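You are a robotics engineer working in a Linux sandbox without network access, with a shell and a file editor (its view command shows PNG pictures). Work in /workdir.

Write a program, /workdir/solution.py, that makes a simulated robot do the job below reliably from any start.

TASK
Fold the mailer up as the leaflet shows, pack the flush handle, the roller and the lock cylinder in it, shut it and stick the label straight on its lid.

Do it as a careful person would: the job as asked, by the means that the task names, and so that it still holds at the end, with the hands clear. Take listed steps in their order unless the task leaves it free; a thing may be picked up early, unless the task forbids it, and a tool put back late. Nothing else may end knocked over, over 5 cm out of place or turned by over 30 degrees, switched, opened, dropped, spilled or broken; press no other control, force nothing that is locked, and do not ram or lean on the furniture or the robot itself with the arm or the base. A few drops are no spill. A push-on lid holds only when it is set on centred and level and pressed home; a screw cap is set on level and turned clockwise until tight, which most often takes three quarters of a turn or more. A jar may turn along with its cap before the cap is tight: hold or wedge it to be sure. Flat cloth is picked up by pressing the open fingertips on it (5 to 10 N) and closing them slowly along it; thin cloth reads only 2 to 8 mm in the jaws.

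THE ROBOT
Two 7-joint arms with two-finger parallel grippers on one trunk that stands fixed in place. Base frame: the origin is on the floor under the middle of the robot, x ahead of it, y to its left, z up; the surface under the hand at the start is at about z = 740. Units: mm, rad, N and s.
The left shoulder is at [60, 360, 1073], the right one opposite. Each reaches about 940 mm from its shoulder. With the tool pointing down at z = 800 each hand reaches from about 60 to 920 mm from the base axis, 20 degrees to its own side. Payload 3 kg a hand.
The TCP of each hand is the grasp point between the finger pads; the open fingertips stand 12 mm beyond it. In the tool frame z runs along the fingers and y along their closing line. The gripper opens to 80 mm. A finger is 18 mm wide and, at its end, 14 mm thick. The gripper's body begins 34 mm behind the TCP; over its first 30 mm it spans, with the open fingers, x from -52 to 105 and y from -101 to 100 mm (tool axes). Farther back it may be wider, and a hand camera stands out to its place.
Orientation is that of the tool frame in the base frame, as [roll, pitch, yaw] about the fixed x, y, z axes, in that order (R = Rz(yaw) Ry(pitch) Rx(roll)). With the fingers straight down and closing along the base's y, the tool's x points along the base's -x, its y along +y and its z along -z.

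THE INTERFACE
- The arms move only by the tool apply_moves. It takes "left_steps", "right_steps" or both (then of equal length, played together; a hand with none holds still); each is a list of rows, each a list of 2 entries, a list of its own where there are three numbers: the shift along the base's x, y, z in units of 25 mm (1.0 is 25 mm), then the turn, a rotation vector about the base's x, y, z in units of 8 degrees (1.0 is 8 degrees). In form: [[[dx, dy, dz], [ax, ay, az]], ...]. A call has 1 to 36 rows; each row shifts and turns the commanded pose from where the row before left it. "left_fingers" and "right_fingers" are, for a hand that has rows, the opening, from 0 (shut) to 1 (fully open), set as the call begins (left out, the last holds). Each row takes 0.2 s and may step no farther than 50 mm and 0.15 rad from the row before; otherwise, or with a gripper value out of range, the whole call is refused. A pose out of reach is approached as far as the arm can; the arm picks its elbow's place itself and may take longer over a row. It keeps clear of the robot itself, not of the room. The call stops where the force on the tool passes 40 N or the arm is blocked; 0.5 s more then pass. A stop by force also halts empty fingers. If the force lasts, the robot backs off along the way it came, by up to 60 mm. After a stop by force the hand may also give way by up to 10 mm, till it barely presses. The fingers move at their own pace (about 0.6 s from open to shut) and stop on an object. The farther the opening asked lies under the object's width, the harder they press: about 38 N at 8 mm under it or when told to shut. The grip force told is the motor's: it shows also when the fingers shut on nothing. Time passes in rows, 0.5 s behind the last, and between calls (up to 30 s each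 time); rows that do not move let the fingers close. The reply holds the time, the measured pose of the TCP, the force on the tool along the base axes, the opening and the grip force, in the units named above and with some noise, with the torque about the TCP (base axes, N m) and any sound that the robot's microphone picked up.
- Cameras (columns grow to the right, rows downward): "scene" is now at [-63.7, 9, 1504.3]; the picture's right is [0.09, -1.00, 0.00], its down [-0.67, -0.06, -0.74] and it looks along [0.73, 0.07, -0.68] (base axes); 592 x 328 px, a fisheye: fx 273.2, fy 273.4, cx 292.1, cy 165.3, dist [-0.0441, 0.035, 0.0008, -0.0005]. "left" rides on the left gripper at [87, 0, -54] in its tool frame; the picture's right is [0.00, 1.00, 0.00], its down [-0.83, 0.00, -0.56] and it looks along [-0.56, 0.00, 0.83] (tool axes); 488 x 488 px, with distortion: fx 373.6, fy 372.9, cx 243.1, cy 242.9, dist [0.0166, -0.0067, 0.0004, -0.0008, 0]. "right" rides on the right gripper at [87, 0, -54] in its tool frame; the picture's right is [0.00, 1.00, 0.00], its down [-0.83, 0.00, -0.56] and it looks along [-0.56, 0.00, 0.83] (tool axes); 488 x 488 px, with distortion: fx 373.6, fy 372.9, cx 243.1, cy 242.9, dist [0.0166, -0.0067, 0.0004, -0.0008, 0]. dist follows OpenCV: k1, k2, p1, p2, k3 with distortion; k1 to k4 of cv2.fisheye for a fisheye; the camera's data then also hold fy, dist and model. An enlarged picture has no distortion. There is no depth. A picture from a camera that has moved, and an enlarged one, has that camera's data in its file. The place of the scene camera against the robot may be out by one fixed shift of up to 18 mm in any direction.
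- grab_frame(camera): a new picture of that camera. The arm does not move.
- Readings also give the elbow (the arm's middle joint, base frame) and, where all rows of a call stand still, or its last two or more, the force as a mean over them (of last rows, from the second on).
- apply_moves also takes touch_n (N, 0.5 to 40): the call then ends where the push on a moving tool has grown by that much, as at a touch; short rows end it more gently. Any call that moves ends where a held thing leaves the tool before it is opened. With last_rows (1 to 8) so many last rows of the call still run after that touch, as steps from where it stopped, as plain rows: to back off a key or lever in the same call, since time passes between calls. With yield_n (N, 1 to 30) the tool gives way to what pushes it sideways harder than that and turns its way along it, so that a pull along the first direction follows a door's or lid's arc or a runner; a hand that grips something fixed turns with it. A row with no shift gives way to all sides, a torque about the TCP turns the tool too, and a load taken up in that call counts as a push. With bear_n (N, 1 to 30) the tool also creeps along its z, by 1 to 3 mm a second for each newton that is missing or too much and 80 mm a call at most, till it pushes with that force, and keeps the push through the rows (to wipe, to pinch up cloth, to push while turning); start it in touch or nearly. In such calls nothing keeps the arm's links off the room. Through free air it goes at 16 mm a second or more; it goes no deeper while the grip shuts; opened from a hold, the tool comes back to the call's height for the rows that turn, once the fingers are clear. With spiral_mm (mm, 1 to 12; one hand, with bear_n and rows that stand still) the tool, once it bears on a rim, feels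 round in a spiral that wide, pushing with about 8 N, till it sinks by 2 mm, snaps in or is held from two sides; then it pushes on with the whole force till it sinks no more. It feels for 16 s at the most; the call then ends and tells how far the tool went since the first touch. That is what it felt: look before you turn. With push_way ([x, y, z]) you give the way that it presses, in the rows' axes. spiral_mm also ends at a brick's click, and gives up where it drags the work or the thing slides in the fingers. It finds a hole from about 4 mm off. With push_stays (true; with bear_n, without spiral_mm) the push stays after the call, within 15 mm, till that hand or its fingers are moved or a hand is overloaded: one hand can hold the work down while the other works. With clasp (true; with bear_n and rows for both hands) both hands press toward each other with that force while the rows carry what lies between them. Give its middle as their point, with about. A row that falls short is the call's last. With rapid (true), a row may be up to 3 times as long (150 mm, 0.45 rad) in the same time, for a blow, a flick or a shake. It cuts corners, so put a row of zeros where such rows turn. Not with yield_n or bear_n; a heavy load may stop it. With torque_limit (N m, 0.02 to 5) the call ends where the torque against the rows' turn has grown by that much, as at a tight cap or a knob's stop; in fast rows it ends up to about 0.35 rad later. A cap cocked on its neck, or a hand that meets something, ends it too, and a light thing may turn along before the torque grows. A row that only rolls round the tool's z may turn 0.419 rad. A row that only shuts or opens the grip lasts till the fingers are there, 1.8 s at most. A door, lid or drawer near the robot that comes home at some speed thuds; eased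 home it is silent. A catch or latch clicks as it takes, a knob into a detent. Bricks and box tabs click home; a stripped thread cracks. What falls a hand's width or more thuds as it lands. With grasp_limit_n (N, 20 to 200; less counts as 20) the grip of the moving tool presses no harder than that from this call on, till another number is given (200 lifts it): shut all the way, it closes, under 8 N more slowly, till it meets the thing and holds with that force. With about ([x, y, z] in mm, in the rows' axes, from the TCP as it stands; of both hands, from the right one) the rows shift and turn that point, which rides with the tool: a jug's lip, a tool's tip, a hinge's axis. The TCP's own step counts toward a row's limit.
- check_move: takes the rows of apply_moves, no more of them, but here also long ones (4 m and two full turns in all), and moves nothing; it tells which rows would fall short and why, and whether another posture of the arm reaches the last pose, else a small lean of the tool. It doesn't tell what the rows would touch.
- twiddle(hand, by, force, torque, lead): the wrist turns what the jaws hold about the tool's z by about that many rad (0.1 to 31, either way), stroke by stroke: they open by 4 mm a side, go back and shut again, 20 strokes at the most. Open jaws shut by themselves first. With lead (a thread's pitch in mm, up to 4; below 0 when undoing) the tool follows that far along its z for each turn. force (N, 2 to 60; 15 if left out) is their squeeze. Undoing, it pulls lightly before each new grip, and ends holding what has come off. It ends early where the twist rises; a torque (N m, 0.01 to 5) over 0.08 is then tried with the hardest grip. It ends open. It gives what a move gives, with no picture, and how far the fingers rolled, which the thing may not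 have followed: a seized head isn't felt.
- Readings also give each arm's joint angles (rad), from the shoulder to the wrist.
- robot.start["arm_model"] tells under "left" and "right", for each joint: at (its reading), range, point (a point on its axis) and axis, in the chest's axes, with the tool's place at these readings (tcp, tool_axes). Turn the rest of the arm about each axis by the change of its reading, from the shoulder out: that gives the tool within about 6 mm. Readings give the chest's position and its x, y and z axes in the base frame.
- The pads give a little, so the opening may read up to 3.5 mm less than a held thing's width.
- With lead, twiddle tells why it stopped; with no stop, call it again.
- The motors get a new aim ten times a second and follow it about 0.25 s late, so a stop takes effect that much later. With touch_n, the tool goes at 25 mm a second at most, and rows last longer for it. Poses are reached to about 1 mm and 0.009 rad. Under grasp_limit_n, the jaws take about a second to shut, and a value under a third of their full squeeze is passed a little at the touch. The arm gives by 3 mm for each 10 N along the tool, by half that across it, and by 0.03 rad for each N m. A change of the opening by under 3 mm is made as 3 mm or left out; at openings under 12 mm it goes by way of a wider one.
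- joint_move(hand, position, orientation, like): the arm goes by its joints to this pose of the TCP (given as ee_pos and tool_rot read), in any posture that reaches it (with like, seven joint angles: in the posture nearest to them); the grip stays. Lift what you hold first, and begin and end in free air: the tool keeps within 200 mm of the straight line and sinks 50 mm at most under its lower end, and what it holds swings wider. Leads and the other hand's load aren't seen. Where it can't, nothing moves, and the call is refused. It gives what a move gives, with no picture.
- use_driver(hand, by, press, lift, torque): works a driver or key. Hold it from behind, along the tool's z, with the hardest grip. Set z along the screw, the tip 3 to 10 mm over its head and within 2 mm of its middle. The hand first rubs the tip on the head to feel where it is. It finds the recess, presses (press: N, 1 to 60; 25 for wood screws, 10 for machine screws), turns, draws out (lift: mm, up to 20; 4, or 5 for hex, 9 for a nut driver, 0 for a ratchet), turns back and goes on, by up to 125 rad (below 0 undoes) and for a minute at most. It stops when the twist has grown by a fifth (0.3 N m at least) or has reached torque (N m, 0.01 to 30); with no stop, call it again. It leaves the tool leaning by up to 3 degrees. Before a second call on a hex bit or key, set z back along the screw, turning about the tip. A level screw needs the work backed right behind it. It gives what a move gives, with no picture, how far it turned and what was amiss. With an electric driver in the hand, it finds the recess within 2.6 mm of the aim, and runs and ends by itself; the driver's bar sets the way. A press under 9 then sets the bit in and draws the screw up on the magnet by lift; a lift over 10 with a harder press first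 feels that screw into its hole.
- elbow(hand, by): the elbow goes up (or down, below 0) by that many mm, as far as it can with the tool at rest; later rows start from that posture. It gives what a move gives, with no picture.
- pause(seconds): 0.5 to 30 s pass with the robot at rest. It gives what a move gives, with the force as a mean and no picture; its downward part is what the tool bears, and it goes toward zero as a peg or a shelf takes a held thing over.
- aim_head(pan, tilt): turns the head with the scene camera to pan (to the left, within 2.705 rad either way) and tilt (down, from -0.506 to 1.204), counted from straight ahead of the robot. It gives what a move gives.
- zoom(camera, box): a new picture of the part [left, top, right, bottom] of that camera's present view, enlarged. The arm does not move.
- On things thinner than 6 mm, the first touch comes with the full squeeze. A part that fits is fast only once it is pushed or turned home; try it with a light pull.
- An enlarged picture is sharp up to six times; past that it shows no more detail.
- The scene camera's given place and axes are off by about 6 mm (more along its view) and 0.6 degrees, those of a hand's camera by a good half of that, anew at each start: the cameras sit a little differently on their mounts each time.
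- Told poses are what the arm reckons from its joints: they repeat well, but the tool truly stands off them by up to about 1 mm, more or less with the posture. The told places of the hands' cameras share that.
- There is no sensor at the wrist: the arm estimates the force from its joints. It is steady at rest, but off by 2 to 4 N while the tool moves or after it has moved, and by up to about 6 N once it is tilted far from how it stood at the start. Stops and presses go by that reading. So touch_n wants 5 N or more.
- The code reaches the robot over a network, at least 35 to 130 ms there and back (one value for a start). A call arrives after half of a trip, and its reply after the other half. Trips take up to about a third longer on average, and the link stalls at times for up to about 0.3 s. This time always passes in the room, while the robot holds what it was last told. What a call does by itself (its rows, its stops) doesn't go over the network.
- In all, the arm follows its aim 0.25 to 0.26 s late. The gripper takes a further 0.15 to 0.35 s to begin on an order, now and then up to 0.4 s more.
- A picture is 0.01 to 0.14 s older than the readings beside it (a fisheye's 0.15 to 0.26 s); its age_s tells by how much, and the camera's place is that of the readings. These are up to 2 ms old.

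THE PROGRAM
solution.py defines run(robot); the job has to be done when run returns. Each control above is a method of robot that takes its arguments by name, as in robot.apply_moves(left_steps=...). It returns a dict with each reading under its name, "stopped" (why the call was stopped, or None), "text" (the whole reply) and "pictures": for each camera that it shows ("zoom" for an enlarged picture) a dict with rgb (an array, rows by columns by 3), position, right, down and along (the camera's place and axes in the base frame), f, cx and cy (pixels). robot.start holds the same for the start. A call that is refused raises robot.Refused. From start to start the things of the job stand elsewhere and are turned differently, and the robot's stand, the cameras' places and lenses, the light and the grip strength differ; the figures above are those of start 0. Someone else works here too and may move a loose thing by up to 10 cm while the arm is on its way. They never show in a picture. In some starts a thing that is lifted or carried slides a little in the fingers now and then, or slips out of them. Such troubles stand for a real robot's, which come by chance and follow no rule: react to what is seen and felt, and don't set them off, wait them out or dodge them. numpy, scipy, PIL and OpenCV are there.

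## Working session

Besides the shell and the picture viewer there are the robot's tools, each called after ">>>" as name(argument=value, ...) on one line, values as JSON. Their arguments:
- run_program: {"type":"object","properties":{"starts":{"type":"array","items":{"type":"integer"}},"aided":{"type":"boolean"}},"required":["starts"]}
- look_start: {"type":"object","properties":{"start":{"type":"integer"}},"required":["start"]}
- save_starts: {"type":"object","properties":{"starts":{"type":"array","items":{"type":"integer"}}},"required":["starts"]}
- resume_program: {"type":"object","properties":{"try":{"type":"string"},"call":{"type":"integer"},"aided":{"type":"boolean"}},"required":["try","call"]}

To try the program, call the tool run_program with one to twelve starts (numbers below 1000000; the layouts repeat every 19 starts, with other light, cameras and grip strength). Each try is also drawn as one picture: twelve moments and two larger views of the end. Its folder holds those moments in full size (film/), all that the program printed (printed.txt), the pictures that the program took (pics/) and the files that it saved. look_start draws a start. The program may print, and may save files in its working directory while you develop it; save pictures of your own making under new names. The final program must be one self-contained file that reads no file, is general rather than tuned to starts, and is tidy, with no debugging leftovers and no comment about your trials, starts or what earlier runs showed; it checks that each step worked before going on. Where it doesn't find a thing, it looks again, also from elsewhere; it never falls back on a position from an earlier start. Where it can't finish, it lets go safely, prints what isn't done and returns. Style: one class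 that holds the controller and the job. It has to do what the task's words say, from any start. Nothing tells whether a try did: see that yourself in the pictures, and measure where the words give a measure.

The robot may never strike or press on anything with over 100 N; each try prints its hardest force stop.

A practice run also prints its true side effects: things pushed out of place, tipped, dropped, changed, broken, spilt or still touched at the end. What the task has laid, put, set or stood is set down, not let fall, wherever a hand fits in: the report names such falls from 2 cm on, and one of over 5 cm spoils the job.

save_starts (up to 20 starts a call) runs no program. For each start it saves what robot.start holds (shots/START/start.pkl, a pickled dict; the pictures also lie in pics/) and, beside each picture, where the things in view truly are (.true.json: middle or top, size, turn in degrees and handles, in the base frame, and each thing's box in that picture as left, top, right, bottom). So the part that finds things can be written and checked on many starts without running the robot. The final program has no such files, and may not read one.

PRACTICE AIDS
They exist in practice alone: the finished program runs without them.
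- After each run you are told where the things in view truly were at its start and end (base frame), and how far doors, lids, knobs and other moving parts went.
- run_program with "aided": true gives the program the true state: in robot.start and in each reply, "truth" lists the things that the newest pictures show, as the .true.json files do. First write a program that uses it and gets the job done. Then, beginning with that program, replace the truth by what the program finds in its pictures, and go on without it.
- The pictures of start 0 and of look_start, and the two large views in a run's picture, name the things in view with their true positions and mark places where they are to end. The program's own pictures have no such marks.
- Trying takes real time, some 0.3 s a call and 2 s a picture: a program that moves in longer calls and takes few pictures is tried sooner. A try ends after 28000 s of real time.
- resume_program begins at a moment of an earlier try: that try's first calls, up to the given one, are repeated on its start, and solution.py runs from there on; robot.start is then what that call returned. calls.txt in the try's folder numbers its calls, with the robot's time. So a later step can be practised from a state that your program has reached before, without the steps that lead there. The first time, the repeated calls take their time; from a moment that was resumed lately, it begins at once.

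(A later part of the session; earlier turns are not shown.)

```bash
cd /workdir && cat src/e_open.py
```

```text
    # ---- taking stock

    def mailer_place(self):
        return vec(self.state['x'], self.state['y'], self.state['yaw'])

    def mailer_picture(self, margin=35):
        frames = panel_frames(self.state)
        points = np.concatenate([panel_points(frames, name, panel[3]) for name, panel in PANELS.items()])
        return self.picture('scene', points[:, None] + corners((-margin, -margin, 0), (margin, margin, 0)))

    def camera_pose(self, target, rot, distance):
        """The pose, turned by rot, in which a hand's camera looks at a point from a distance."""
        return at(target, rot, CAMERA_PLACE + distance * CAMERA_VIEW)

    def survey(self):
        """Find the flat blank, and measure on it how the three cameras sit on their mounts."""
        self.take(self.robot.aim_head(pan=-0.1, tilt=0.95))
        self.park(*HANDS)
        self.overview = self.picture('scene')
        self.learn_tint(self.overview)
        if self.search_mailer(self.overview, range(0, 360, 5)) < 0.5:
            raise Trouble('the blank is not in sight')
        place = {'x': 10, 'y': 10, 'yaw': 4}
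        views = []
        for hand in HANDS:
            for roll in (-55, 55):
                self.work_in(*self.placed([0, 50, 0], self.mailer_place())[:2], -90)
                rot = turn('z', roll * SIDE[hand]) * turn('x', -20) * ACROSS
                self.travel({hand: self.camera_pose((0, 0, 0), rot, 420)})
                view = self.picture(hand)
                if hand not in self.table_tint:
                    self.learn_tint(view)
                    self.search_mailer(view, self.state['yaw'] + vec(-4, 0, 4))
                views.append(view)
            self.park(hand)
        mounts = {(hand, i): 3.5 if i < 3 else 0.35 for hand in HANDS for i in range(6)}
        self.fit(views, {**place, **mounts}, (14, 8, 4, 2))
        true = dict(self.state)
        views.append(self.mailer_picture(70))
        self.search_mailer(views[-1], [true['yaw']])
        shift = vec(true['x'] - self.state['x'], true['y'] - self.state['y'], 0) @ views[-1]['axes']
        self.state = {**true, **{('scene', i): shift[i] for i in range(3)}}
        mount = {('scene', i): 20 if i < 3 else 0.8 for i in range(6)}
        self.fit(views[-1:], mount, (14, 8, 4))
        share, _ = self.fit(views, {**place, **mounts, **mount}, (3, 2, 2))
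        self.views = views
        if share < 0.6:
            raise Trouble('the cameras do not agree on the blank')

    def look(self, expected=None):
        """Measure where the mailer is and how it is folded, given what the last step aimed at."""
        expected = expected or {}
        self.state.update(expected)
        doubt = {'x': 5, 'y': 5, 'yaw': 2, **{name: 8 if name in expected else 2 for name in CREASES}}
        self.fit([self.mailer_picture()], doubt)
        self.work_on_mailer()

    def table_picture(self):
        return self.picture('scene', corners((220, -620, TABLE), (840, 440, TABLE)))

    def find_things(self):
        """Find the label and the items, and map the free part of the table."""
        view = self.table_picture()
        self.label = self.find_label(view, LABEL_HEIGHT, np.ones(MAP.shape[:2]))
        if self.label is None:
            raise Trouble('the label is not in sight')
        self.overview = self.picture('scene')
        self.map_table(self.overview)
        for name in ITEMS:
            place = self.find_item(view, name, self.open_ground())
            if place is None:
                raise Trouble(f'the {name} is not in sight')
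            self.items[name] = place
        self.map_table(self.overview)

    def open_ground(self):
        """The spots where an item may lie: on the table or in small gaps of its free part."""
        ground = np.uint8(self.room > -22) & (MAP[..., 0] > self.edge)
        feeder = np.zeros(ground.shape, np.uint8)
        self.paint(feeder, self.placed(corners((-70, -55, 0), (70, 110, 0)), self.label))
        return ground & (1 - feeder)

    # ---- making room

    def hand_room(self, pose):
        """How far a hand that works low down keeps from the things that must stay."""
        position, rot = pose
        return self.least(self.head_room, position + rot.apply(HAND_POINTS))

    def best_place(self, places, needs, cost):
        """Of places for the mailer, a cheap one that leaves room for it and the hands."""
        def worth(place):
            room = min(self.least(self.room, self.placed(BLANK_POINTS, place)),
                       self.least(self.head_room, self.placed(needs, place)))
            return 20 * min(room, 10) - cost(place)
        return max(places, key=worth)

    def plan_places(self):
        """Choose where the first fold is made, where the rest, and the blank's way there."""
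        start = self.mailer_place()
        front = self.edge + 122
        places = [vec(x, y, -90) for x in np.arange(front, max(front, 480) + 1, 10) for y in range(-200, 141, 10)]
        work = self.best_place(places, WORK_LANES, lambda p: abs(p[0] - 480) + 0.5 * abs(p[1] + 40))
        places = [vec(work[0] + dx, y, yaw) for dx in (-40, 0, 40) for y in range(-160, 171, 10)
                  for yaw in range(-120, -59, 10)]
        if abs(wrap(start[2] + 90)) < 30 and start[0] > work[0] - 45:
            places.append(start)
        stage = self.best_place(places, SQUEEZE_LANES, lambda p: 0.5 * (
            np.linalg.norm(p[:2] - work[:2]) + 3 * abs(p[2] + 90) + 120 * (p is not start)))
        if stage is start:
            return [start], work
        first, last = (vec(*self.placed(PIVOT, place)[:2], place[2]) for place in (start, stage))
        last[2] = first[2] + wrap(last[2] - first[2])
        vias = [first[:2] + (dx, dy) for dx in range(-120, 121, 20) for dy in range(-120, 161, 20)]
        ways = [[first, last]] + [[first, vec(*via, first[2]), vec(*via, last[2]), last]
                                  for via in vias if via[0] > self.edge + 130]

        def worth(way):
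            room = np.array([self.least(self.room, self.placed(BLANK_POINTS, p)) for p in self.along(way)])
            length = np.linalg.norm(np.diff(way, axis=0)[:, :2], axis=1).sum()
            return 20 * min(room.min(), room[0], 14) + 20 * np.minimum(room, 14).mean() - 0.3 * length

        return self.along(max(ways, key=worth)), work

    def along(self, way):
        """The places of the blank as its pivot goes through some places, in short steps."""
        steps = [way[0]]
        for start, end in zip(way, way[1:]):
            count = int(np.ceil(max(np.linalg.norm((end - start)[:2]) / 20, abs(end[2] - start[2]) / 5)))
            steps += list(np.linspace(start, end, count + 1)[1:])
        return [vec(*self.placed(-PIVOT, step)[:2], step[2]) for step in steps]

    def grasps(self, name, place):
        """The two ways to take an item that lies at a place, as poses of the base frame."""
        _, lengthwise, offset = GRIPS[name]
        poses = []
        for half in (0, 180):
            camera = turn('z', place[2] + half + 90 * lengthwise).apply([1, 0, 0])
            poses.append(at(vec(*place[:2], TABLE + 5) + offset * camera, axes([0, 0, -1], camera)))
        return sorted(poses, key=lambda pose: pose[1].apply([1, 0, 0]) @ vec(1, -0.4, 0))

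    def finger_room(self, name, pose):
        """How far the open fingers keep from the other items when they take one."""
        half = min(GRIPS[name][0] + 16, 80) / 2
        fingers = pose[0] + pose[1].apply([(x, s * y, 0) for x in (-10, 0, 10)
                                          for y in (half, half + 8, half + 16) for s in (-1, 1)])
        gaps = [100.0]
        for other, place in self.items.items():
            if other != name:
                local = turn('z', -place[2]).apply(fingers - (*place[:2], 0))[:, :2]
                gaps.append((np.abs(local) - item_extent(other)).max(1).min())
        return min(gaps)

    def clear_way(self, way, work):
        """Move aside the items that lie where the blank or the hands will pass."""
        taken = np.zeros(MAP.shape[:2], np.uint8)
        for place in way + list(np.linspace(way[-1], vec(*work[:2], way[-1][2] + wrap(work[2] - way[-1][2])), 6)):
            self.paint(taken, self.placed(BLANK, place))
        self.paint(taken, self.placed(corners((-295, -25, 0), (295, 25, 0)), way[-1]))
        self.paint(taken, self.placed(corners((-300, -45, 0), (300, 30, 0)), work))
        self.paint(taken, self.placed(corners((-215, 0, 0), (215, 190, 0)), work))
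        apart = CELL * cv2.distanceTransform(1 - taken, cv2.DIST_L2, 5)

        def distance(field, name, place):
            x, y = item_extent(name)
            return self.least(field, self.placed([(u, v, 0) for u in (-x, 0, x) for v in (-y, y)], place))

        def ease(name, place):
            return max(min(self.finger_room(name, pose), self.hand_room(pose))
                       for pose in self.grasps(name, place))

        def worth(name, place):
            if min(distance(apart, name, place), distance(self.room, name, place) + 6) < 14:
                return -np.inf
            x, y = item_extent(name)
            others = [np.linalg.norm(self.placed([(u, 0, 0) for u in (-x, 0, x)], place)[:, None]
                                     - self.placed([(u * item_extent(n)[0], 0, 0) for u in (-1, 0, 1)], p), axis=-1).min()
                      for n, p in self.items.items() if n != name]
            stretch = np.linalg.norm(place[:2] - (60, 360))
            return (8 * min(ease(name, place), 12) + 8 * min(*others, 75) + 3 * min(distance(apart, name, place), 30)
                    - 3 * max(380 - stretch, stretch - 660, 0) - 0.2 * np.linalg.norm(place[:2] - self.items[name][:2]))

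        for _ in range(2 * len(ITEMS)):
            blocking = [name for name, place in self.items.items() if distance(apart, name, place) < 10]
            if not blocking:
                return
            name = max(blocking, key=lambda n: min(ease(n, self.items[n]), 10) + 0.01 * self.items[n][0])
            spots = [vec(x, y, yaw) for x in np.arange(self.edge + 40, 800, 20)
                     for y in np.arange(work[1], 460, 15) for yaw in (0, 90)]
            self.set_aside(name, max(spots, key=lambda spot: worth(name, spot)))
        raise Trouble('items are still in the way of the blank')

    def locate(self, name):
        """Find an item anew with the left hand's camera, else with the head's."""
        near = np.linalg.norm(MAP - self.items[name][:2], axis=-1) < 130
        place = self.find_item(self.picture('left'), name, near & self.open_ground())
        if place is None:
            self.park('left')
            place = self.find_item(self.table_picture(), name, self.open_ground())
        if place is None:
            raise Trouble(f'the {name} is not in sight')
        change = place - self.items[name]
        self.items[name] = place
        return max(np.linalg.norm(change[:2]), abs(wrap(change[2], 180)))

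    def pick(self, name):
        """Take an item off the table with the left hand; returns the pose that it was taken in."""
        width = GRIPS[name][0]
        opening = min(width + 16, 80)

        def grasp():
            poses = sorted(self.grasps(name, self.items[name]),
                           key=lambda pose: min(self.finger_room(name, pose), self.hand_room(pose)) < 2)
            return [self.to_work(pose) for pose in poses]

        for _ in range(6):
            poses = [pose for pose in grasp()
                     if self.can_reach({'left': self.route('left', shifted(pose, dz=100), 100) + [pose]})]
            if not poses:
                raise Trouble(f'the {name} is out of reach')
            self.travel({'left': shifted(poses[0], dz=100)}, {'left': opening})
            if self.locate(name) > 15:
                continue
            self.move({'left': shifted(self.nearest(grasp()), dz=40)})
            if self.locate(name) > 5:
                continue
            pose = self.nearest(grasp())
            self.move({'left': shifted(pose, dz=18)}, step=20)
            if self.move({'left': pose}, step=8, strict=False):
                self.move(jaws={'left': 0}, wait=3)
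                if abs(self.opening('left') - width) < 3 or abs(self.opening('left') - 2 * item_extent(name)[1]) < 9:
                    return pose
            self.let_go('left', opening, 60)
        raise Trouble(f'the {name} could not be taken')

    def nearest(self, poses):
        return min(poses, key=lambda pose: (pose[1] * self.now('left')[1].inv()).magnitude())

    def set_aside(self, name, spot):
        pose = self.pick(name)
        goal = max(self.grasps(name, spot), key=lambda p: min(self.finger_room(name, p), self.hand_room(p), 8))
        goal = self.to_work(goal)
        self.move({'left': shifted(pose, dz=30)}, step=15)
        if self.move({'left': self.route('left', shifted(goal, dz=30), 30)}, step=25, spin=0.1, strict=False):
            self.move({'left': shifted(goal, dz=1)}, step=8, strict=False)
            self.items[name] = spot
        self.let_go('left', min(GRIPS[name][0] + 16, 80), 95)
        self.locate(name)

    def cage_pose(self, place, corner, roll, gap, dz=1.2):
        """Shut fingertips in a corner between an ear and a side flap, in the base frame."""
        half = (14, 9) if roll % 180 == 0 else (9, 14)
        point = (corner[0] * (156 + half[0] + gap), corner[1] * (57.5 + half[1] + gap), dz)
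        return at(self.placed(point, place), turn('z', place[2] + roll) * ACROSS)

    def cages(self, way):
        """Ways to hold the blank by two opposite corners, those that take it farthest first."""
        options = []
        for corner in itertools.product((-1, 1), repeat=2):
            grips, run, strain = {}, len(way), 0
            for hand, own in zip(HANDS, (corner, (-corner[0], -corner[1]))):
                trials = []
                for roll in (0, 90, 180, 270):
                    winds = [abs(wrap(place[2] + 90 + roll)) for place in way]
                    good = [wind < 130 and self.hand_room(self.cage_pose(place, own, roll, 0)) > 4
                            for wind, place in zip(winds, way)] + [False]
                    trials.append((-good.index(False), max(winds[:good.index(False) + 1]), roll))
                length, wind, roll = min(trials)
                grips[hand], run, strain = (own, roll), min(run, -length), strain + wind
            line = np.degrees(np.arctan2(70 * corner[1], 168 * corner[0]))
            skews = [abs(wrap(place[2] + line - 90)) for place in way]
            run = min(run, ([skew < 73 for skew in skews] + [False]).index(False))
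            if run > 1:
                options.append((-run, strain + 3 * max(skews[:run]), corner, grips))
        return [(-run, grips) for run, _, _, grips in sorted(options)]

    def slide_blank(self, way):
        """Slide the flat blank along its way, caught between the fingertips of both hands."""
        while len(way) > 1:
            self.look()
            way = [self.mailer_place(), *way[1:]]
            for run, grips in self.cages(way):
                def poses(places, gap, dz=1.2):
                    return {hand: [self.to_work(self.cage_pose(place, *grips[hand], gap, dz)) for place in places]
                            for hand in HANDS}
                above = {hand: path[0] for hand, path in poses(way[:1], 6, 60).items()}
                paths = poses(way[:run:max(run // 6, 1)] + [way[run - 1]], 0)
                if self.can_reach({hand: self.route(hand, above[hand], 100) + paths[hand] for hand in HANDS}):
                    break
            else:
                raise Trouble('the hands cannot get round the blank')
            self.travel(above, dict.fromkeys(HANDS, 0))
            self.move(poses(way[:1], 6, 10), step=20)
            self.move(poses(way[:1], 6), step=4)
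            self.move(poses(way[:1], 2), step=4)
            self.move(poses(way[1:run], 2), step=10, spin=0.06, wait=1)
            way = way[run - 1:]
            self.move(poses(way[:1], 7), step=4)
            self.move(poses(way[:1], 7, 60), step=20)
            self.state.update(x=way[0][0], y=way[0][1], yaw=way[0][2])
            self.park(*HANDS)
```

```bash
cd /workdir && cat src/f_fold.py
```

```text
    # ---- folding the tray

    @staticmethod
    def both(pose, *ways):
        return {hand: [pose(hand, *values) for values in zip(*ways)] for hand in HANDS}

    def bend_pair(self, name, length, y, top, opening, last_tilt=0, lean=0):
        """Bend two opposite flaps up, one after the other.

        The back of a finger presses on a flap's edge and lifts it by friction, while the other
        hand stems against the push: first at the edge of the flat flap, then at the raised one.
        """
        crease = PANELS[f'right {name}'][1][0]
        lean_rot = turn('x', -lean) * ACROSS

        def finger(hand, x, z, tilt=0):
            s = SIDE[hand]
            return at((s * x, y, z + 4), turn('y', s * tilt) * lean_rot,
                      (-5 * np.sign(lean), s * (opening / 2 + 14), 8))

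        def overlap(angle):
            return np.interp(angle, (0, 20, 33, 45, 60, 90), (4.2, 3.9, 3.4, 2.3, 1.5, 1))

        def arc(hand, angle):
            if angle < 90:
                below = np.interp(angle, (0, 20, 33, 45, 60), (-0.7, 0, 3, 8, 11))
                return finger(hand, crease + length * cos(angle) + 1.5 * sin(angle) - overlap(angle),
                              length * sin(angle) - below)
            return finger(hand, crease + (length - 12) * cos(angle) + 1.5 * sin(angle) - 1,
                          1.5 + (length - 12) * sin(angle) - 1.5 * cos(angle), min(angle - 90, last_tilt))

        def brace(hand, by):
            if self.state[f'{hand} {name}'] < 45:
                return finger(hand, crease + length - by, 0.7)
            return at((SIDE[hand] * (crease - by), y + 2, 14), lean_rot)

        for hand in reversed(HANDS):
            other = OTHER[hand]
            self.travel({hand: finger(hand, crease + length + 8, 12)}, {hand: opening})
            if self.state[f'{other} {name}'] < 45:
                self.travel({other: shifted(brace(other, -8), dz=11)}, {other: opening})
                self.move({other: brace(other, -7), hand: finger(hand, crease + length + 7, 0.7)}, step=3)
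            else:
                self.pinch(other, brace(other, 0), 36, 60)
                self.move({hand: finger(hand, crease + length + 7, 0.7)}, step=3)
            for angles, step, wait in (((0,), 3, 1), ((10, 20), 2.5, 0), ((26, 33, 39, 45, 52, 60, 75, 90), 4, 0),
                                       (np.linspace(90, top, 8)[1:], 8, 50), (np.linspace(top, 100, 5)[1:], 12, 0)):
                self.move({hand: [arc(hand, angle) for angle in angles],
                           other: [brace(other, overlap(angle)) for angle in angles]}, step=step, wait=wait)
            self.move({hand: [finger(hand, crease + 12, length), finger(hand, crease + 20, 100)]}, step=12)
            self.let_go(other, max(opening, 24), 70)
            self.park(*HANDS)
            self.look({f'{hand} {name}': 88, **({f'{hand} top': 6} if name == 'inner' else {})})

    def raise_handles(self):
        """Stand both inner walls up: they serve as handles from here on."""
        self.bend_pair('inner', 55.8, 0, 172, 20)

    def rock_forward(self, work):
        """Carry the blank to its place by the handles, and tip it up onto its front wall.

        As it rises it is slid away from the trunk, which would cramp the wrists.
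        """
        def grip(hand, angle=0):
            pose = about((vec(SIDE[hand] * 175.5, 25, 42), turn('x', -52) * ACROSS), FRONT_CREASE, turn('x', angle))
            share = np.interp(angle, (20, 70), (0, 1))
            return shifted(pose, share * np.clip(work[1], -40, 40), share * max(510 - work[0], 0), -min(0.5, angle / 40))

        for hand in HANDS:
            self.straighten(hand, ELBOW_OUT)
        self.travel({hand: back(grip(hand), 45) for hand in HANDS}, dict.fromkeys(HANDS, 36))
        self.move({hand: grip(hand) for hand in HANDS}, step=20)
        self.move(jaws=dict.fromkeys(HANDS, 0), wait=2)
        lifted = {hand: shifted(grip(hand), dz=4) for hand in HANDS}
        self.move(lifted)
        start = self.mailer_place()
        way = np.linspace(start, vec(*work[:2], start[2] + wrap(work[2] - start[2])), 5)[1:]
        self.move({hand: [self.to_work((self.placed(lifted[hand][0], place), turn('z', place[2]) * lifted[hand][1]))
                          for place in way] for hand in HANDS}, step=20, spin=0.05)
        self.state.update(x=work[0], y=work[1], yaw=work[2])
        self.work_on_mailer()
        angles = np.linspace(0, 85, 18)
        self.move(self.both(grip, angles), step=15, wait=50)
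        self.move(self.both(grip, angles[-2::-1]), step=15, wait=1)
        self.move(jaws=dict.fromkeys(HANDS, 30), wait=2)
        self.move({hand: shifted(grip(hand), dz=70) for hand in HANDS}, step=20)
        self.park(*HANDS)
        self.look({'front': 48})

    def raise_back_ears(self):
        self.bend_pair('back ear', 51.2, 76, 143, 40, last_tilt=15, lean=22)

    def bend_front_wall(self):
        """Pinch the front wall by its top edge and bend it inward as far as the hand can go.

        The hand leans toward the trunk at first, which the arm from the far side does best.
        """
        hand = 'left' if self.state['y'] < 0 else 'right'
        x = -SIDE[hand] * np.clip(100 - abs(self.state['y']), 30, 70)

        def pose(angle):
            up = vec(0, -cos(angle), sin(angle))
            return at(FRONT_CREASE + (x, 0, 0) + 40.5 * up, axes(-up, (SIDE[hand], 0, 0)))

        self.pinch(hand, pose(55), 36, 30)
        self.move({hand: [pose(angle) for angle in np.linspace(58, 126, 12)[1:]]}, wait=120)
        self.move({hand: [pose(angle) for angle in np.linspace(126, 76, 8)[1:]]}, wait=1)
        self.let_go(hand, 30, 40)
        self.park(hand)
        self.look({'front': 74})

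    def hold_handle(self, hand):
        s = SIDE[hand]
        self.pinch(hand, about((vec(s * 175.5, 0, 42), ACROSS), (s * 175.2, 0, 2), turn('y', s * 12)), 44, 60)

    @staticmethod
    def on_ear(hand, end, wall, ear, height, out, slant, dz=0.0):
        """A pinch on an ear (end -1: front, 1: back) while its wall and it stand at these angles."""
        s = SIDE[hand]
        up, inward = vec(0, end * cos(wall), sin(wall)), vec(0, -end * sin(wall), cos(wall))
        along = cos(ear) * vec(s, 0, 0) + sin(ear) * inward
        return (vec(s * 104.8, end * 56.5, 1.5 + dz) + height * up + out * along,
                axes(-cos(slant) * up - sin(slant) * along, cos(slant) * along - sin(slant) * up))

    def crank_front_wall(self):
        """Turn the right front ear outward, and use it as a crank to overbend the front wall."""
        start = self.state['front']

        def pose(wall, ear):
            return self.on_ear('right', -1, wall, ear, 44, 34, 23, -1.0 * (wall > start + 5))

        way = [(82, -10), (87, -25), (90, -45), (92, -65), (96, -80), (105, -96)]
        bend = [(wall, -96) for wall in np.linspace(105, 145, 8)]
        self.pinch('right', pose(start, 0))
        self.move({'right': [pose(*angles) for angles in way + bend[1:]]}, wait=80)
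        self.move({'right': [pose(*angles) for angles in bend[-2::-1] + way[-2:0:-1] + [(85, 0), (85, 20), (85, 0)]]},
                  wait=2)
        self.let_go('right')
        self.park('right')
        self.look({'front': 85, 'right front ear': 0})

    def fold_front_ear(self, hand):
        s, wall = SIDE[hand], self.state['front']
        up, inward = vec(0, -cos(wall), sin(wall)), vec(0, sin(wall), cos(wall))

        def pose(angle):
            along = cos(angle) * vec(s, 0, 0) + sin(angle) * inward
            return at(FRONT_CREASE + (s * 104.8, 0, 0) + 39 * along + 27 * up, axes(-up, -along))

        self.pinch(hand, pose(0), 36, 75)
        self.move({hand: [pose(angle) for angle in np.linspace(0, 138, 20)[1:]]}, wait=60)
        self.move({hand: [pose(angle) for angle in np.linspace(138, 80, 9)[1:]]})
        self.let_go(hand, 24)
        self.state[f'{hand} front ear'] = 80

    def fold_front(self):
        self.hold_handle('left')
        self.crank_front_wall()
        self.fold_front_ear('right')
        self.let_go('left', 44, 60)
        self.park(*HANDS)
        self.look({'right front ear': 80})
        self.hold_handle('right')
        self.fold_front_ear('left')
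        self.park('left')
        self.look({'left front ear': 80})

    def raise_back_wall(self):
        """Lift the back wall by its left ear; the left hand then holds it upright."""
        ear = self.state['left back ear']

        def first(wall):
            return self.on_ear('left', 1, wall, ear, 27, 38, 44, -min(1.5, wall / 13))

        self.pinch('left', first(0))
        self.move({'left': [first(wall) for wall in np.linspace(0, 58, 9)[1:]]}, wait=40)
        self.move({'left': [first(wall) for wall in np.linspace(58, 33, 5)[1:]]})
        self.let_go('left')
        self.state['back'] = 29
        self.park('left')
        self.look({'back': 29, 'left back ear': ear})
        start, ear = self.state['back'], self.state['left back ear']

        def second(share):
            return self.on_ear('left', 1, start + (90 - start) * share, ear + (68 - ear) * share,
                               35, 43, 10, -5 * min(1, 3 * share))

        self.pinch('left', second(0), 36, 60)
        self.move({'left': [second(share) for share in np.linspace(0, 1, 9)[1:]]}, wait=2)
        self.state.update({'back': 90, 'left back ear': 68})

    def lift_outer_wall(self, hand):
        """With the handle in hand, bend the outer wall up so that a finger fits under it."""
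        s = SIDE[hand]

        def pose(wall, handle, pull=0.0):
            x = 108.3 + 59 * cos(wall) + 6.9 * cos(wall + 6) + 40.5 * cos(handle) - pull
            z = 1.5 + 59 * sin(wall) + 6.9 * sin(wall + 6) + 40.5 * sin(handle)
            return vec(s * x, 0, z), turn('y', s * (90 - handle)) * ACROSS

        self.move({hand: [pose(wall, 78 + 0.48 * wall, min(2, wall / 7.5))
                          for wall in np.linspace(0, 50, 9)[1:]]}, wait=20)
        self.move({hand: [pose(wall, 102) for wall in np.linspace(50, 27, 4)[1:]]})
        self.let_go(hand, 50, 60)
        self.state[f'{hand} outer'] = 25

    def roll_side(self, hand):
        """Push the outer wall upright and squeeze the inner one down over the ears till it clicks."""
        s = SIDE[hand]

        def pose(x, z, tilt, opening):
            return at((s * x, -8, z), turn('y', s * tilt) * ACROSS, (0, -s * opening / 2, 12))

        def under(wall):
            if wall < 52:
                return pose(103.7 + 66 * cos(wall), 66 * sin(wall) - 7.6, 38, 80)
            radius = 56 - (wall - 52) / 7.6
            return pose(108.3 + radius * cos(wall) + 1.5 * sin(wall), 1.5 + radius * sin(wall) - 1.5 * cos(wall), 38, 80)

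        start = pose(182, 11, 38, 80)
        self.move({hand: back(shifted(start, dz=10), 70)}, {hand: 80})
        self.move({hand: [back(shifted(start, dz=5), 20), start]}, step=15)
        self.move({hand: [under(wall) for wall in np.linspace(27, 90, 12)]}, step=8)
        self.move({hand: pose(110.8, 52, 38, 44)}, {hand: 44}, step=6, wait=2)
        self.move({hand: [pose(110.8, 52, 15, 44), pose(110.8, 46, 0, 44)]}, step=6, spin=0.08)
        for opening, z in ((37, 38), (30, 31), (23, 27), (17, 25), (12, 24)):
            self.move({hand: pose(110.3, z, 0, opening)}, {hand: opening}, wait=2, strict=False, loose=True)
        self.sounds = ''
        for push, opening in ((20, 12), *((20, 0), (26, 10), (30, 0), (30, 13)) * 3):
            self.take(self.robot.apply_moves(**{hand + '_steps': [[[0] * 3] * 2] * 10, hand + '_fingers': opening / 80},
                                             bear_n=push, push_stays=True))
            if 'click' in self.sounds:
                break
        self.settle(hand)
        self.move({hand: shifted(self.now(hand), dz=8)}, {hand: 24}, wait=2, strict=False)
        self.move({hand: shifted(self.now(hand), dz=60)}, step=20)
        if 'click' not in self.sounds:
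            raise Trouble(f'the {hand} wall did not click home')
        self.state.update({f'{hand} {name}': 90 for name in ('outer', 'top', 'inner', 'front ear', 'back ear')}, front=89)

    def hold_front(self, hand, x=68, z=50, lean=30):
        self.pinch(hand, (vec(SIDE[hand] * x, -57.5, z), turn('y', SIDE[hand] * lean) * ALONG[hand]), 30, 60)

    def fold_sides(self):
        self.raise_back_wall()
        self.lift_outer_wall('right')
        self.roll_side('right')
        self.let_go('left', 30, 60)
        self.park(*HANDS)
        self.look({'back': 88, 'left back ear': 80})
        self.hold_front('right')
        self.hold_handle('left')
        self.lift_outer_wall('left')
        self.roll_side('left')
        self.move({'left': (vec(-160, -8, 150), turn('y', -20) * ACROSS)})
        self.park('left')
        self.look({'back': 90, 'lid': 0})
```

```bash
cd /workdir && cat src/g_finish.py src/z_dev.py; cat build.py exp.py ik.py
```

```text
    # ---- the lid's flaps

    @staticmethod
    def on_lid(lid, pose):
        """A pose given in the lid's frame: from its crease, y runs along it and z inward."""
        rot = turn('x', 90 + lid)
        return LID_CREASE + rot.apply(pose[0]), rot * pose[1]

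    def lid_angle(self):
        return self.state['lid'] + self.state['back'] - 90

    def fold_tuck(self):
        """Bend the tuck flap inward and the lid back, so that the hand stays nearly upright."""
        def pose(lid, tuck):
            along, side = vec(0, cos(tuck), sin(tuck)), vec(-1, 0, 0)
            rot = axes(-cos(20) * along - sin(20) * side, cos(20) * side - sin(20) * along)
            return self.on_lid(lid, (vec(-35, 109.5, 0) + 36 * along, rot))

        start, bent, rest = (self.lid_angle(), self.state['tuck']), (-92, 115), (-54, 68)
        self.pinch('left', pose(*start), 40, 50)
        self.move({'left': [pose(*angles) for angles in np.linspace(start, bent, 13)[1:]]}, wait=50)
        self.move({'left': [pose(*angles) for angles in np.linspace(bent, rest, 5)[1:]]}, wait=1)
        self.let_go('left', 30, 60)
        self.state.update(lid=rest[0], tuck=rest[1])
        self.park('left')
        self.look({'lid': rest[0], 'tuck': rest[1]})

    def fold_wing(self, hand):
        """Sweep a wing of the lid inward with the shut fingertips."""
        s, lid = SIDE[hand], self.lid_angle()
        rot = turn('z', s * 10) * turn('y', s * 45) * ACROSS

        def pose(angle, radius=40):
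            corner = np.interp(angle, (120, 145), (14, -14))
            point = (s * (97 + radius * cos(angle) + 1.5 * sin(angle)), 58, radius * sin(angle) - 1.5 * cos(angle))
            return self.on_lid(lid, at(point, rot, (0, s * corner, 12)))

        self.travel({hand: back(pose(-12, 70), 60)}, {hand: 0})
        self.move({hand: [back(pose(-12, 70), 10), pose(-12, 42)]}, step=20)
        self.move({hand: [pose(angle) for angle in np.linspace(0, 154, 18)]}, step=8, wait=50)
        self.move({hand: [pose(angle) for angle in np.linspace(154, 75, 6)[1:]]})
        self.move({hand: back(self.now(hand), 70)})
        self.park(hand)
        self.look({f'{hand} wing': 90})

    def fold_flaps(self):
        self.fold_tuck()
        self.fold_wing('left')
        self.let_go('right', 24)
        self.park('right')
        self.look()
        self.hold_front('left', 45, 52, 0)
        self.fold_wing('right')
        self.let_go('left', 24)
        self.park('left')

    # ---- packing

    def pack(self, name):
        point, rot, opening, nudge = {
            'flush handle': ((-53, 10, 27), turn('x', 13) * ALONG['left'], 38, 0),
            'roller': ((60, 0, 19), ACROSS, 34, 9),
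            'lock cylinder': ((-20, -25, 19), ACROSS, 68, 0)}[name]
        self.look()
        taken = self.pick(name)
        x, y, _ = taken[0]
        level = self.route('left', at((-230, -45, 35), rot), 0)[2][1]
        ways = [([shifted(taken, dz=30)], 15),
                ([at((min(x, -230), y, 35), taken[1]), at((-230, (y - 45) / 2, 35), level), at((-230, -45, 35), rot),
                  at((-195, -45, 85), rot), at((point[0], -20, 85), rot), at((*point[:2], 75), rot)], 25),
                ([at(point, rot), shifted(at(point, rot), dy=nudge)], 8)]
        for path, step in ways:
            self.move({'left': path}, step=step, spin=0.1)
        self.move(jaws={'left': opening}, wait=3)
        self.move({'left': at((point[0], -10, 85), rot)}, step=15)
        self.move({'left': [at((point[0], -45, 120), rot), at((-200, -45, 120), rot)]})
        del self.items[name]
        self.park('left')

    def pack_items(self):
        for name in ITEMS:
            self.pack(name)

    # ---- shutting

    def raise_lid(self):
        """Push the lid upright from behind while the left hand holds the tray."""
        rot = turn('x', -30) * turn('y', 12) * ALONG['right']

        def pose(lid, gap=0):
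            deep = np.interp(lid, (-36, -28), (8, 0))
            point, _ = self.on_lid(lid, (vec(45, 101.5 + deep, -1.5 - gap), rot))
            return at(point, rot, (0, 14, 12 - deep))

        self.look()
        start = self.lid_angle()
        self.hold_front('left', 45, 52, 0)
        self.travel({'right': back(pose(start, 14), 70)}, {'right': 0})
        self.move({'right': pose(start, 14)}, step=20)
        self.move({'right': [pose(lid) for lid in np.linspace(start, 5, 12)]}, step=10, wait=40)
        self.move({'right': [pose(lid) for lid in np.linspace(5, -27, 4)[1:]]})
        self.move({'right': back(self.now('right'), 70)})
        self.let_go('left', 24)
        self.move({'left': shifted(self.now('left'), -180, -20)})
        self.state['lid'] = -15
        self.park(*HANDS)
        self.look({'lid': -15, 'tuck': 60})

    def shut_lid(self):
        """Lead the tuck in behind the front wall and press the lid home.

        The hand sits astride the lid's far crease, one fingertip on the tuck and one on the
        lid. The tuck is bent no more than it must be: its spring is what keeps the lid shut.
        """
        def astride(lid, tuck, reach):
            point = vec(20, 109.5 + reach * cos(tuck) + 1.5 * sin(tuck), reach * sin(tuck) - 1.5 * cos(tuck))
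            rot = turn('x', max(lid - np.degrees(np.arccos((point[2] + 1.5) / 70)), -40)) * ALONG['right']
            return at(self.on_lid(lid, (point, rot))[0], rot, (0, 35, 12))

        def pressing(lid, pitch, dz=0):
            rot = turn('x', pitch) * ALONG['right']
            return shifted(at(self.on_lid(lid, (vec(20, 37, -1.5), rot))[0], rot, (0, -40, 12)), dz=dz)

        way = [(self.lid_angle(), self.state['tuck'] - 10, 40), (12, 100, 40), (30, 114, 40), (66, 114, 40), (77, 108, 24)]
        way[1] = np.maximum(way[1], vec(way[0][0] + 5, 0, 0))
        self.travel({'right': back(astride(*way[0]), 60)}, {'right': 70})
        self.move({'right': astride(*way[0])}, step=20)
        self.move({'right': [astride(*values) for start, end in zip(way, way[1:])
                             for values in np.linspace(start, end, 9)[1:]]}, step=8, loose=True)
        self.move({'right': pressing(79, 2)}, {'right': 80}, step=4, wait=2, loose=True)
        self.move({'right': [pressing(83, -10), pressing(91, -10, -3)]}, step=4, wait=50, loose=True)
        self.move({'right': shifted(self.now('right'), dz=60)}, step=10)
        self.state.update(lid=90, tuck=90)
        self.park('right')
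        self.look({'lid': 90})

    # ---- the label

    @staticmethod
    def slanted(rise, swing):
        """A hand that comes from the front, rise above the level and swung round to the right."""
        toward, right = vec(0, -cos(rise), sin(rise)), vec(1, 0, 0)
        return axes(-cos(swing) * toward - sin(swing) * right, sin(swing) * toward - cos(swing) * right)

    def peel_label(self, ways=None):
        self.label = self.find_label(self.table_picture(), LABEL_HEIGHT, np.ones(MAP.shape[:2]))
        self.work_in(*self.label)
        for rise, swing in ways or ((38, 0), (38, 25), (48, 0), (48, 25), (48, 45), (58, 0), (58, 45)):
            pose = at((0, -22.5 - 11 * cos(rise), LABEL_HEIGHT + 11 * sin(rise)), self.slanted(rise, swing))
            peel = [shifted(pose, 0, dy, dz) for dy, dz in ((1, 12), (6, 30), (18, 55), (30, 90), (30, 140))]
            if self.can_reach({'right': self.route('right', back(pose, 50), 100) + [pose] + peel}):
                break
        else:
            raise Trouble('the label is out of reach')
        self.travel({'right': back(pose, 50)}, {'right': 46})
        self.move({'right': pose}, step=10, wait=1)
        self.move(jaws={'right': 0}, wait=4)
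        self.move({'right': peel}, step=6)
        self.memo = swing
        return swing

    def lay_label(self, swing, rise=52):
        self.work_on_mailer()
        rot = self.slanted(rise, swing)

        def pose(height, opening=0):
            return at((10, -35.8 + 0.33 * height, 60.5 + height), rot, (0, opening / 2 * np.sign(rot.apply([0, -1, 0])[2]), 12))

        self.move({'right': self.route('right', pose(110), 120)}, step=25, spin=0.1)
        self.move({'right': pose(75)}, step=10, wait=5)
        for height in (62, 45, 30, 18):
            self.move({'right': pose(height)}, step=5, wait=1)
        self.move({'right': pose(18, 16)}, {'right': 16}, wait=3)
        self.move({'right': shifted(self.now('right'), dy=-14)}, step=3)
        self.move({'right': shifted(self.now('right'), dy=-25)}, step=5)
        self.move({'right': back(self.now('right'), 50)})
        self.park('right')

    def press_label(self):
        """Dab the label down from its far end to its near one."""
        self.look()
        self.travel({'right': at((12, 36, 90), ACROSS)}, {'right': 24})
        self.move({'right': [at((12, y, 59 + 0.02 * y + up), ACROSS)
                             for y in (36, 18, 0, -18, -36) for up in (7, 0, 0, 7)]}, step=5)
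        self.park('right')

    def stick_label(self):
        self.lay_label(self.peel_label())
        self.press_label()


import pickle, base64, zlib, time, traceback
np.set_printoptions(precision=1, suppress=True, linewidth=200)


LOG = open('calls.pkl', 'wb'); OUT = open('log.txt', 'w'); say = print
def print(*a, **k): say(*a, **k, file=OUT, flush=True)


class Counter:
    def __init__(s, robot, n): s._r = robot; s.n = n; s.truth = {}; s.start = robot.start; s.Refused = robot.Refused; s.upd(robot.start)
    def upd(s, r):
        s.fresh = {t['name']: t for t in r.get('truth') or []}; s.truth.update(s.fresh)
    def __getattr__(s, name):
        def call(**k):
            s.n += 1
            try: r = getattr(s._r, name)(**k)
            except s.Refused as e: print('  [%d] REFUSED' % s.n, name, str(e)[:160]); raise
            if name in ('zoom', 'grab_frame'): s.upd(r)
            elif name != 'check_move': pickle.dump((s.n, name, k, {a: b for a, b in r.items() if a not in ('pictures', 'truth', 'arm_model')}), LOG); LOG.flush()
            if name == 'check_move': s.check = ' '.join('%s: %s' % (h, str(r.get(h + ' hand would fall short'))[:110]) for h in HANDS if r.get(h + ' hand would fall short'))
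            return r
        return call


def true_name(n): return 'mailer ' + {'front': 'front wall', 'back': 'back wall', 'tuck': 'tuck flap'}.get(n, n.replace('wing', 'lid wing').replace('outer', 'outer wall').replace('inner', 'inner wall').replace('top', 'wall top'))
def short(n): return n.replace('left ', 'L').replace('right ', 'R').replace('front ear', 'fe').replace('back ear', 'be')


class Dev(MailerJob):
    KEEP = ('state', 'aim', 'home', 'table_tint', 'table_light', 'items', 'overview', 'label', 'edge', 'table', 'room', 'head_room', 'origin', 'heading', 'way', 'work', 'shown', 'memo')
    shown = {}

    def st(s, tag, end='\n'):
        print('  [%d] %s' % (s.robot.n, tag), ' | '.join('%s p%s e%s F%s o%.1f' % (h[0], s.to_work(s.measured(h))[0].round(), s.heading.inv().apply(s.measured(h)[0] - s.aim[h][0]), s.force(h).round(), s.opening(h)) for h in HANDS if abs(s.to_work(s.measured(h))[0][0]) < 370), end=end)

    def take(s, r):
        super().take(r)
        if r['stopped']: s.st('STOP ' + r['stopped'][11:60])
        for l in r['text'].splitlines():
            if 'short' in l or 'reach' in l: print('  [%d] !' % s.robot.n, l[:200])
        s.last_aim = None
        if 'heard' in r['text']: print('  [%d]' % s.robot.n, [l for l in r['text'].splitlines() if 'heard' in l][0][:60])

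    def move(s, paths=None, *a, **k):
        ok = super().move(paths, *a, **k)
        lag = max(np.linalg.norm(s.measured(h)[0] - s.aim[h][0]) for h in HANDS)
        if lag > 9 or VERBOSE: s.st('lag')
        return ok

    def rows(s, h, poses):
        s.goal = {**getattr(s, 'goal', {}), h: poses[-1]}; return super().rows(h, poses)

    def can_reach(s, p):
        ok = super().can_reach(p)
        if not ok: print('  [%d] unreachable' % s.robot.n, s.robot.check)
        return ok

    def q(s, tag): print('  q', tag, ' | '.join('%s el%s F%d' % (np.round(s.reading[h + '_joint angles'], 1), np.round(s.reading[h + '_elbow']).astype(int), np.linalg.norm(s.force(h))) for h in HANDS), 't%.1f' % s.reading['time'])

    def true_state(s):
        T = s.robot.fresh; out = {n: T[true_name(n)]['now'] for n in CREASES if true_name(n) in T}
        if 'mailer' in T: out.update(x=T['mailer']['centre'][0], y=T['mailer']['centre'][1], yaw=T['mailer']['yaw'], tilt=T['mailer']['tilt'])
        return out

    def picture(s, camera, around=None):
        s.view = super().picture(camera, around); return s.view

    def ang(s, tag='', cams=('scene',)):
        t = {}
        for c in cams: s.robot.grab_frame(camera=c); t.update(s.true_state())
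        loc = s.to_work((vec(t['x'], t['y'], TABLE), NEUTRAL))[0][:2] if 'x' in t else ''
        print('  [%d] %s true:' % (s.robot.n, tag), loc, t.get('yaw'), t.get('tilt'), ' '.join('%s=%d' % (short(n), round(t[n])) for n in CREASES if n in t and abs(t[n] - s.shown.get(n, 0)) > 1.5))
        s.shown = {**s.shown, **t}

    def look(s, expected=None, **k):
        before = dict(s.state); r = super().look(expected, **k); t = s.true_state()
        pickle.dump(dict(before=before, expected=expected, true=t, reading={k: v for k, v in s.reading.items() if k not in ('pictures', 'truth')}, tint=s.table_tint, light=s.table_light,
                         view={k: v for k, v in s.view.items() if k not in ('chroma', 'card', 'hidden')}), open('look_%03d.pkl' % s.robot.n, 'wb'))
        if not t:
            print('  [%d] look' % s.robot.n, s.mailer_place(), ' '.join('%s=%d' % (short(n), round(s.state[n])) for n in CREASES if abs(s.state[n] - s.shown.get(n, 0)) > 2.5)); s.shown = dict(s.state)
            return r
        d = [wrap(s.state[k] - t[k]) for k in ('x', 'y', 'yaw')] if 'x' in t else []
        print('  [%d] look moved%s err%s' % (s.robot.n, vec(*[wrap(t.get(k, s.state[k]) - before[k]) for k in ('x', 'y', 'yaw')]), np.array(d)), 'tilt%d' % t['tilt'] if t.get('tilt') else '',
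              ' '.join('%s=%d(%+d)' % (short(n), round(t[n]), round(s.state[n] - t[n])) for n in CREASES if n in t and (abs(t[n] - s.shown.get(n, 0)) > 2.5 or abs(s.state[n] - t[n]) > 5)))
        s.shown = {**s.shown, **t}
        if USE_TRUTH:
            s.state.update({n: t[n] for n in CREASES if n in t})
            if d and (np.abs(d) > (1.3, 1.3, 0.8)).any(): s.state.update({k: t[k] for k in ('x', 'y', 'yaw')})
            s.work_on_mailer()
        return r

    def locate(s, name):
        r = super().locate(name); t = s.robot.truth.get(name)
        if t and (VERBOSE or r > 4 or np.linalg.norm(s.items[name][:2] - t['centre'][:2]) > 6):
            print('  [%d] locate' % s.robot.n, name, s.items[name], 'changed %.0f' % r, 'err', s.items[name][:2] - t['centre'][:2], '%.0f' % wrap(s.items[name][2] - t['yaw'], 180))
        return r

    def save(s, name):
        d = {k: getattr(s, k) for k in s.KEEP if hasattr(s, k)}
        if d.get('overview'): d['overview'] = {**{k: v for k, v in d['overview'].items() if k not in ('chroma', 'card', 'hidden')}, 'rgb': np.zeros(d['overview']['rgb'].shape, np.uint8)}
        d['n'] = s.robot.n
        pickle.dump(d, open('ck_%s.pkl' % name, 'wb'))


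def run(robot):
    d = pickle.loads(zlib.decompress(base64.b64decode(CHECKPOINT))) if CHECKPOINT else {'n': 0}
    job = Dev(Counter(robot, d.pop('n'))); job.__dict__.update(d)
    try: script(job)
    except Trouble as e:
        print('TROUBLE', e, ' < '.join('%s:%d' % (f.name, f.lineno) for f in traceback.extract_tb(e.__traceback__)[::-1] if f.name not in ('move', 'run', 'steps')))
        say('TROUBLE', str(e)[:90], [f.name for f in traceback.extract_tb(e.__traceback__)][-4:])
        job.aim = job.goal; job.st('end'); print('  q', [np.round(job.reading[h + '_joint angles'], 2).tolist() for h in HANDS]); job.ang('end', ('scene',))


def steps(job, *names):
    for name in names:
        job.save(name); print('%s @%d t=%.0f' % (name, job.robot.n, job.reading['time']))
        if name == 'plan':
            job.way, job.work = job.plan_places(); print('  edge', job.edge, 'stage', job.way[-1], 'work', job.work, len(job.way))
        elif name == 'clear_way': job.clear_way(job.way, job.work)
        elif name == 'slide_blank': job.slide_blank(job.way); job.look()
        elif name == 'rock_forward': job.rock_forward(job.work)
        else: getattr(job, name)()
        if name == 'survey':
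            pickle.dump(dict(state=job.state, tint=job.table_tint, views=[{k: v for k, v in w.items() if k not in ('chroma', 'card')} for w in job.views]), open('survey.pkl', 'wb'))
            job.look()
    job.save('end'); print('end @%d t=%.0f' % (job.robot.n, job.reading['time']))


ALL = ['survey', 'find_things', 'plan', 'clear_way', 'slide_blank', 'raise_handles', 'rock_forward', 'raise_back_ears', 'bend_front_wall', 'fold_front', 'fold_sides', 'fold_flaps', 'pack_items', 'raise_lid', 'shut_lid', 'stick_label']
def span(a, b=None): return ALL[ALL.index(a):ALL.index(b) + 1 if b else None]


def trace(j, cams=('scene',)):
    mv = j.move
    def move(*a, **k):
        ok = mv(*a, **k); j.st('m', ''); j.ang('', cams); return ok
    j.move = move
import sys,glob,base64,zlib,pickle
# build.py [run ckname]
ck=''
if len(sys.argv)>2:
    f=glob.glob('/workdir/runs/%s*/**/ck_%s.pkl'%(sys.argv[1],sys.argv[2]),recursive=True)[0]
    ck=base64.b64encode(zlib.compress(open(f,'rb').read())).decode(); print(f,'call',pickle.load(open(f,'rb'))['n'])
s=''.join(open(f).read() for f in sorted(glob.glob('/workdir/src/[a-g]_*.py')))+open('/workdir/src/z_dev.py').read()+'\nUSE_TRUTH = False; VERBOSE = False\n'+open('/workdir/exp.py').read()+'\nCHECKPOINT = %r\n'%ck
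compile(s,'solution.py','exec'); open('/workdir/solution.py','w').write(s)
USE_TRUTH = True
def script(j):
    mv = j.move
    def move(paths=None, *a, **k):
        if paths and isinstance(paths.get('left'), list) and len(paths['left']) in (17, 18):
            for i in range(0, 18, 3):
                mv({h: p[i:i + 3] for h, p in paths.items()}, step=15, wait=k['wait'] if i == 15 else 0); j.st('r', ''); j.ang('')
                t = j.robot.fresh.get('mailer'); print('      z', t and t['centre'][2], 'T', j.reading['left_torque'], j.reading['right_torque'])
            return True
        ok = mv(paths, *a, **k); j.st('m', ''); j.ang(''); return ok
    j.move = move
    steps(j, 'rock_forward')
    j.move = mv
    rng = np.random.default_rng(1)
    for post in (ELBOW_UP, (ELBOW_UP + ELBOW_OUT) / 2, ELBOW_OUT):
        j.park(*HANDS)
        for h in HANDS: j.straighten(h, post)
        for i in range(6):
            j.move({h: (vec(SIDE[h] * rng.uniform(190, 300), rng.uniform(-40, 130), rng.uniform(190, 260)), turn('x', rng.uniform(-30, 20)) * turn('y', SIDE[h] * rng.uniform(0, 25)) * turn('z', rng.uniform(-70, 70)) * ACROSS) for h in HANDS}, strict=False)
            j.q('air')
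        for by in (-60, 40):
            j.take(j.robot.elbow(hand='right', by=by)); j.q('elbow'); j.st('e')
exec(open('/workdir/off.py').read())
AM=pickle.load(open('/workdir/shots/8/start.pkl','rb'))['arm_model']
def fk(h,q):
    m=AM[h]; R=np.eye(3); t=np.zeros(3); P=[];A=[]
    for p,a,q0,qi in zip(m['point'],m['axis'],m['at'],q):
        p=R@np.array(p)+t; a=R@np.array(a); P.append(p); A.append(a)
        D=Rotation.from_rotvec(a/np.linalg.norm(a)*(qi-q0)).as_matrix(); R=D@R; t=D@(t-p)+p
    tcp=R@np.array(m['tcp'])+t; P=np.array(P);A=np.array(A)
    J=np.vstack([np.cross(A,tcp-P).T/300,A.T])
    return tcp+(0,0,1073),Rotation.from_matrix(R@np.array(m['tool_axes']).T),J,P+(0,0,1073)
def ik(h,q,pose,n=6):
    q=q.copy()
    for _ in range(n):
        p,R,J,_=fk(h,q); e=np.r_[(pose[0]-p)/300,(pose[1]*R.inv()).as_rotvec()]
        Ji=J.T@np.linalg.inv(J@J.T+1e-4*np.eye(6)); d=Ji@e+0.03*(np.eye(7)-Ji@J)@(ELBOW_UP-q)
        q+=d*min(1,0.3/np.abs(d).max())
    return q
def follow(h,place,poses,q=None):
    o=new(); o.work_in(*place); start=(vec(480,place[1]-SIDE[h]*400,970),NEUTRAL)
    o.aim={k:start for k in HANDS}
    q=ik(h,ELBOW_UP.copy(),start,30)
    for p in o.spread({h:o.route(h,poses[0],100)},60,0.2)[h]: q=ik(h,q,p,2)
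    o.aim[h]=o.to_base(poses[0]); Q=[]
    for p in o.spread({h:list(poses)},30,0.13)[h]: q=ik(h,q,p,3); Q.append(q)
    return np.array(Q)
def summ(Q): return 'q4<%.2f q6>%.2f |q5|<%.1f q7 %.1f..%.1f dq%.2f'%(Q[:,3].max(),Q[:,5].min(),np.abs(Q[:,4]).max(),Q[:,6].min(),Q[:,6].max(),np.abs(np.diff(Q,axis=0)).max() if len(Q)>1 else 0)
def swivel_q(h,pose,sw):
    """posture for a pose with the elbow swung outward by sw degrees from straight up"""
    q=ik(h,ELBOW_UP.copy(),pose,60)
    for _ in range(200):
        p,R,J,P=fk(h,q); e=sw-swivel(h,q)
        if abs(e)<1: break
        n=np.linalg.svd(J)[2][-1]; d=swivel(h,q+0.01*n)-swivel(h,q)
        q=q+n*np.clip(0.01*e/d,-0.08,0.08); q=ik0(h,q,pose,2)
    return q
def swivel(h,q):
    P=fk(h,q)[3]; a=P[5]-P[0]; a/=np.linalg.norm(a); u=vec(0,0,1)-a*a[2]; u/=np.linalg.norm(u); o=np.cross(u,a)*-SIDE[h]; e=P[3]-P[0]
    return np.degrees(np.arctan2(e@o,e@u))
def ik0(h,q,pose,n=3):
    q=q.copy()
    for _ in range(n):
        p,R,J,_=fk(h,q); e=np.r_[(pose[0]-p)/300,(pose[1]*R.inv()).as_rotvec()]
        d=J.T@np.linalg.solve(J@J.T+1e-4*np.eye(6),e); q+=d*min(1,0.3/np.abs(d).max())
    return q
def follow0(h,place,poses,sw):
    o=new(); o.work_in(*place); s=o.to_base(poses[0]); o.aim={k:s for k in HANDS}; q=swivel_q(h,s,sw); Q=[q]
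    for p in o.spread({h:list(poses)},30,0.13)[h]: q=ik0(h,q,p,3); Q.append(q)
    return np.array(Q)
```

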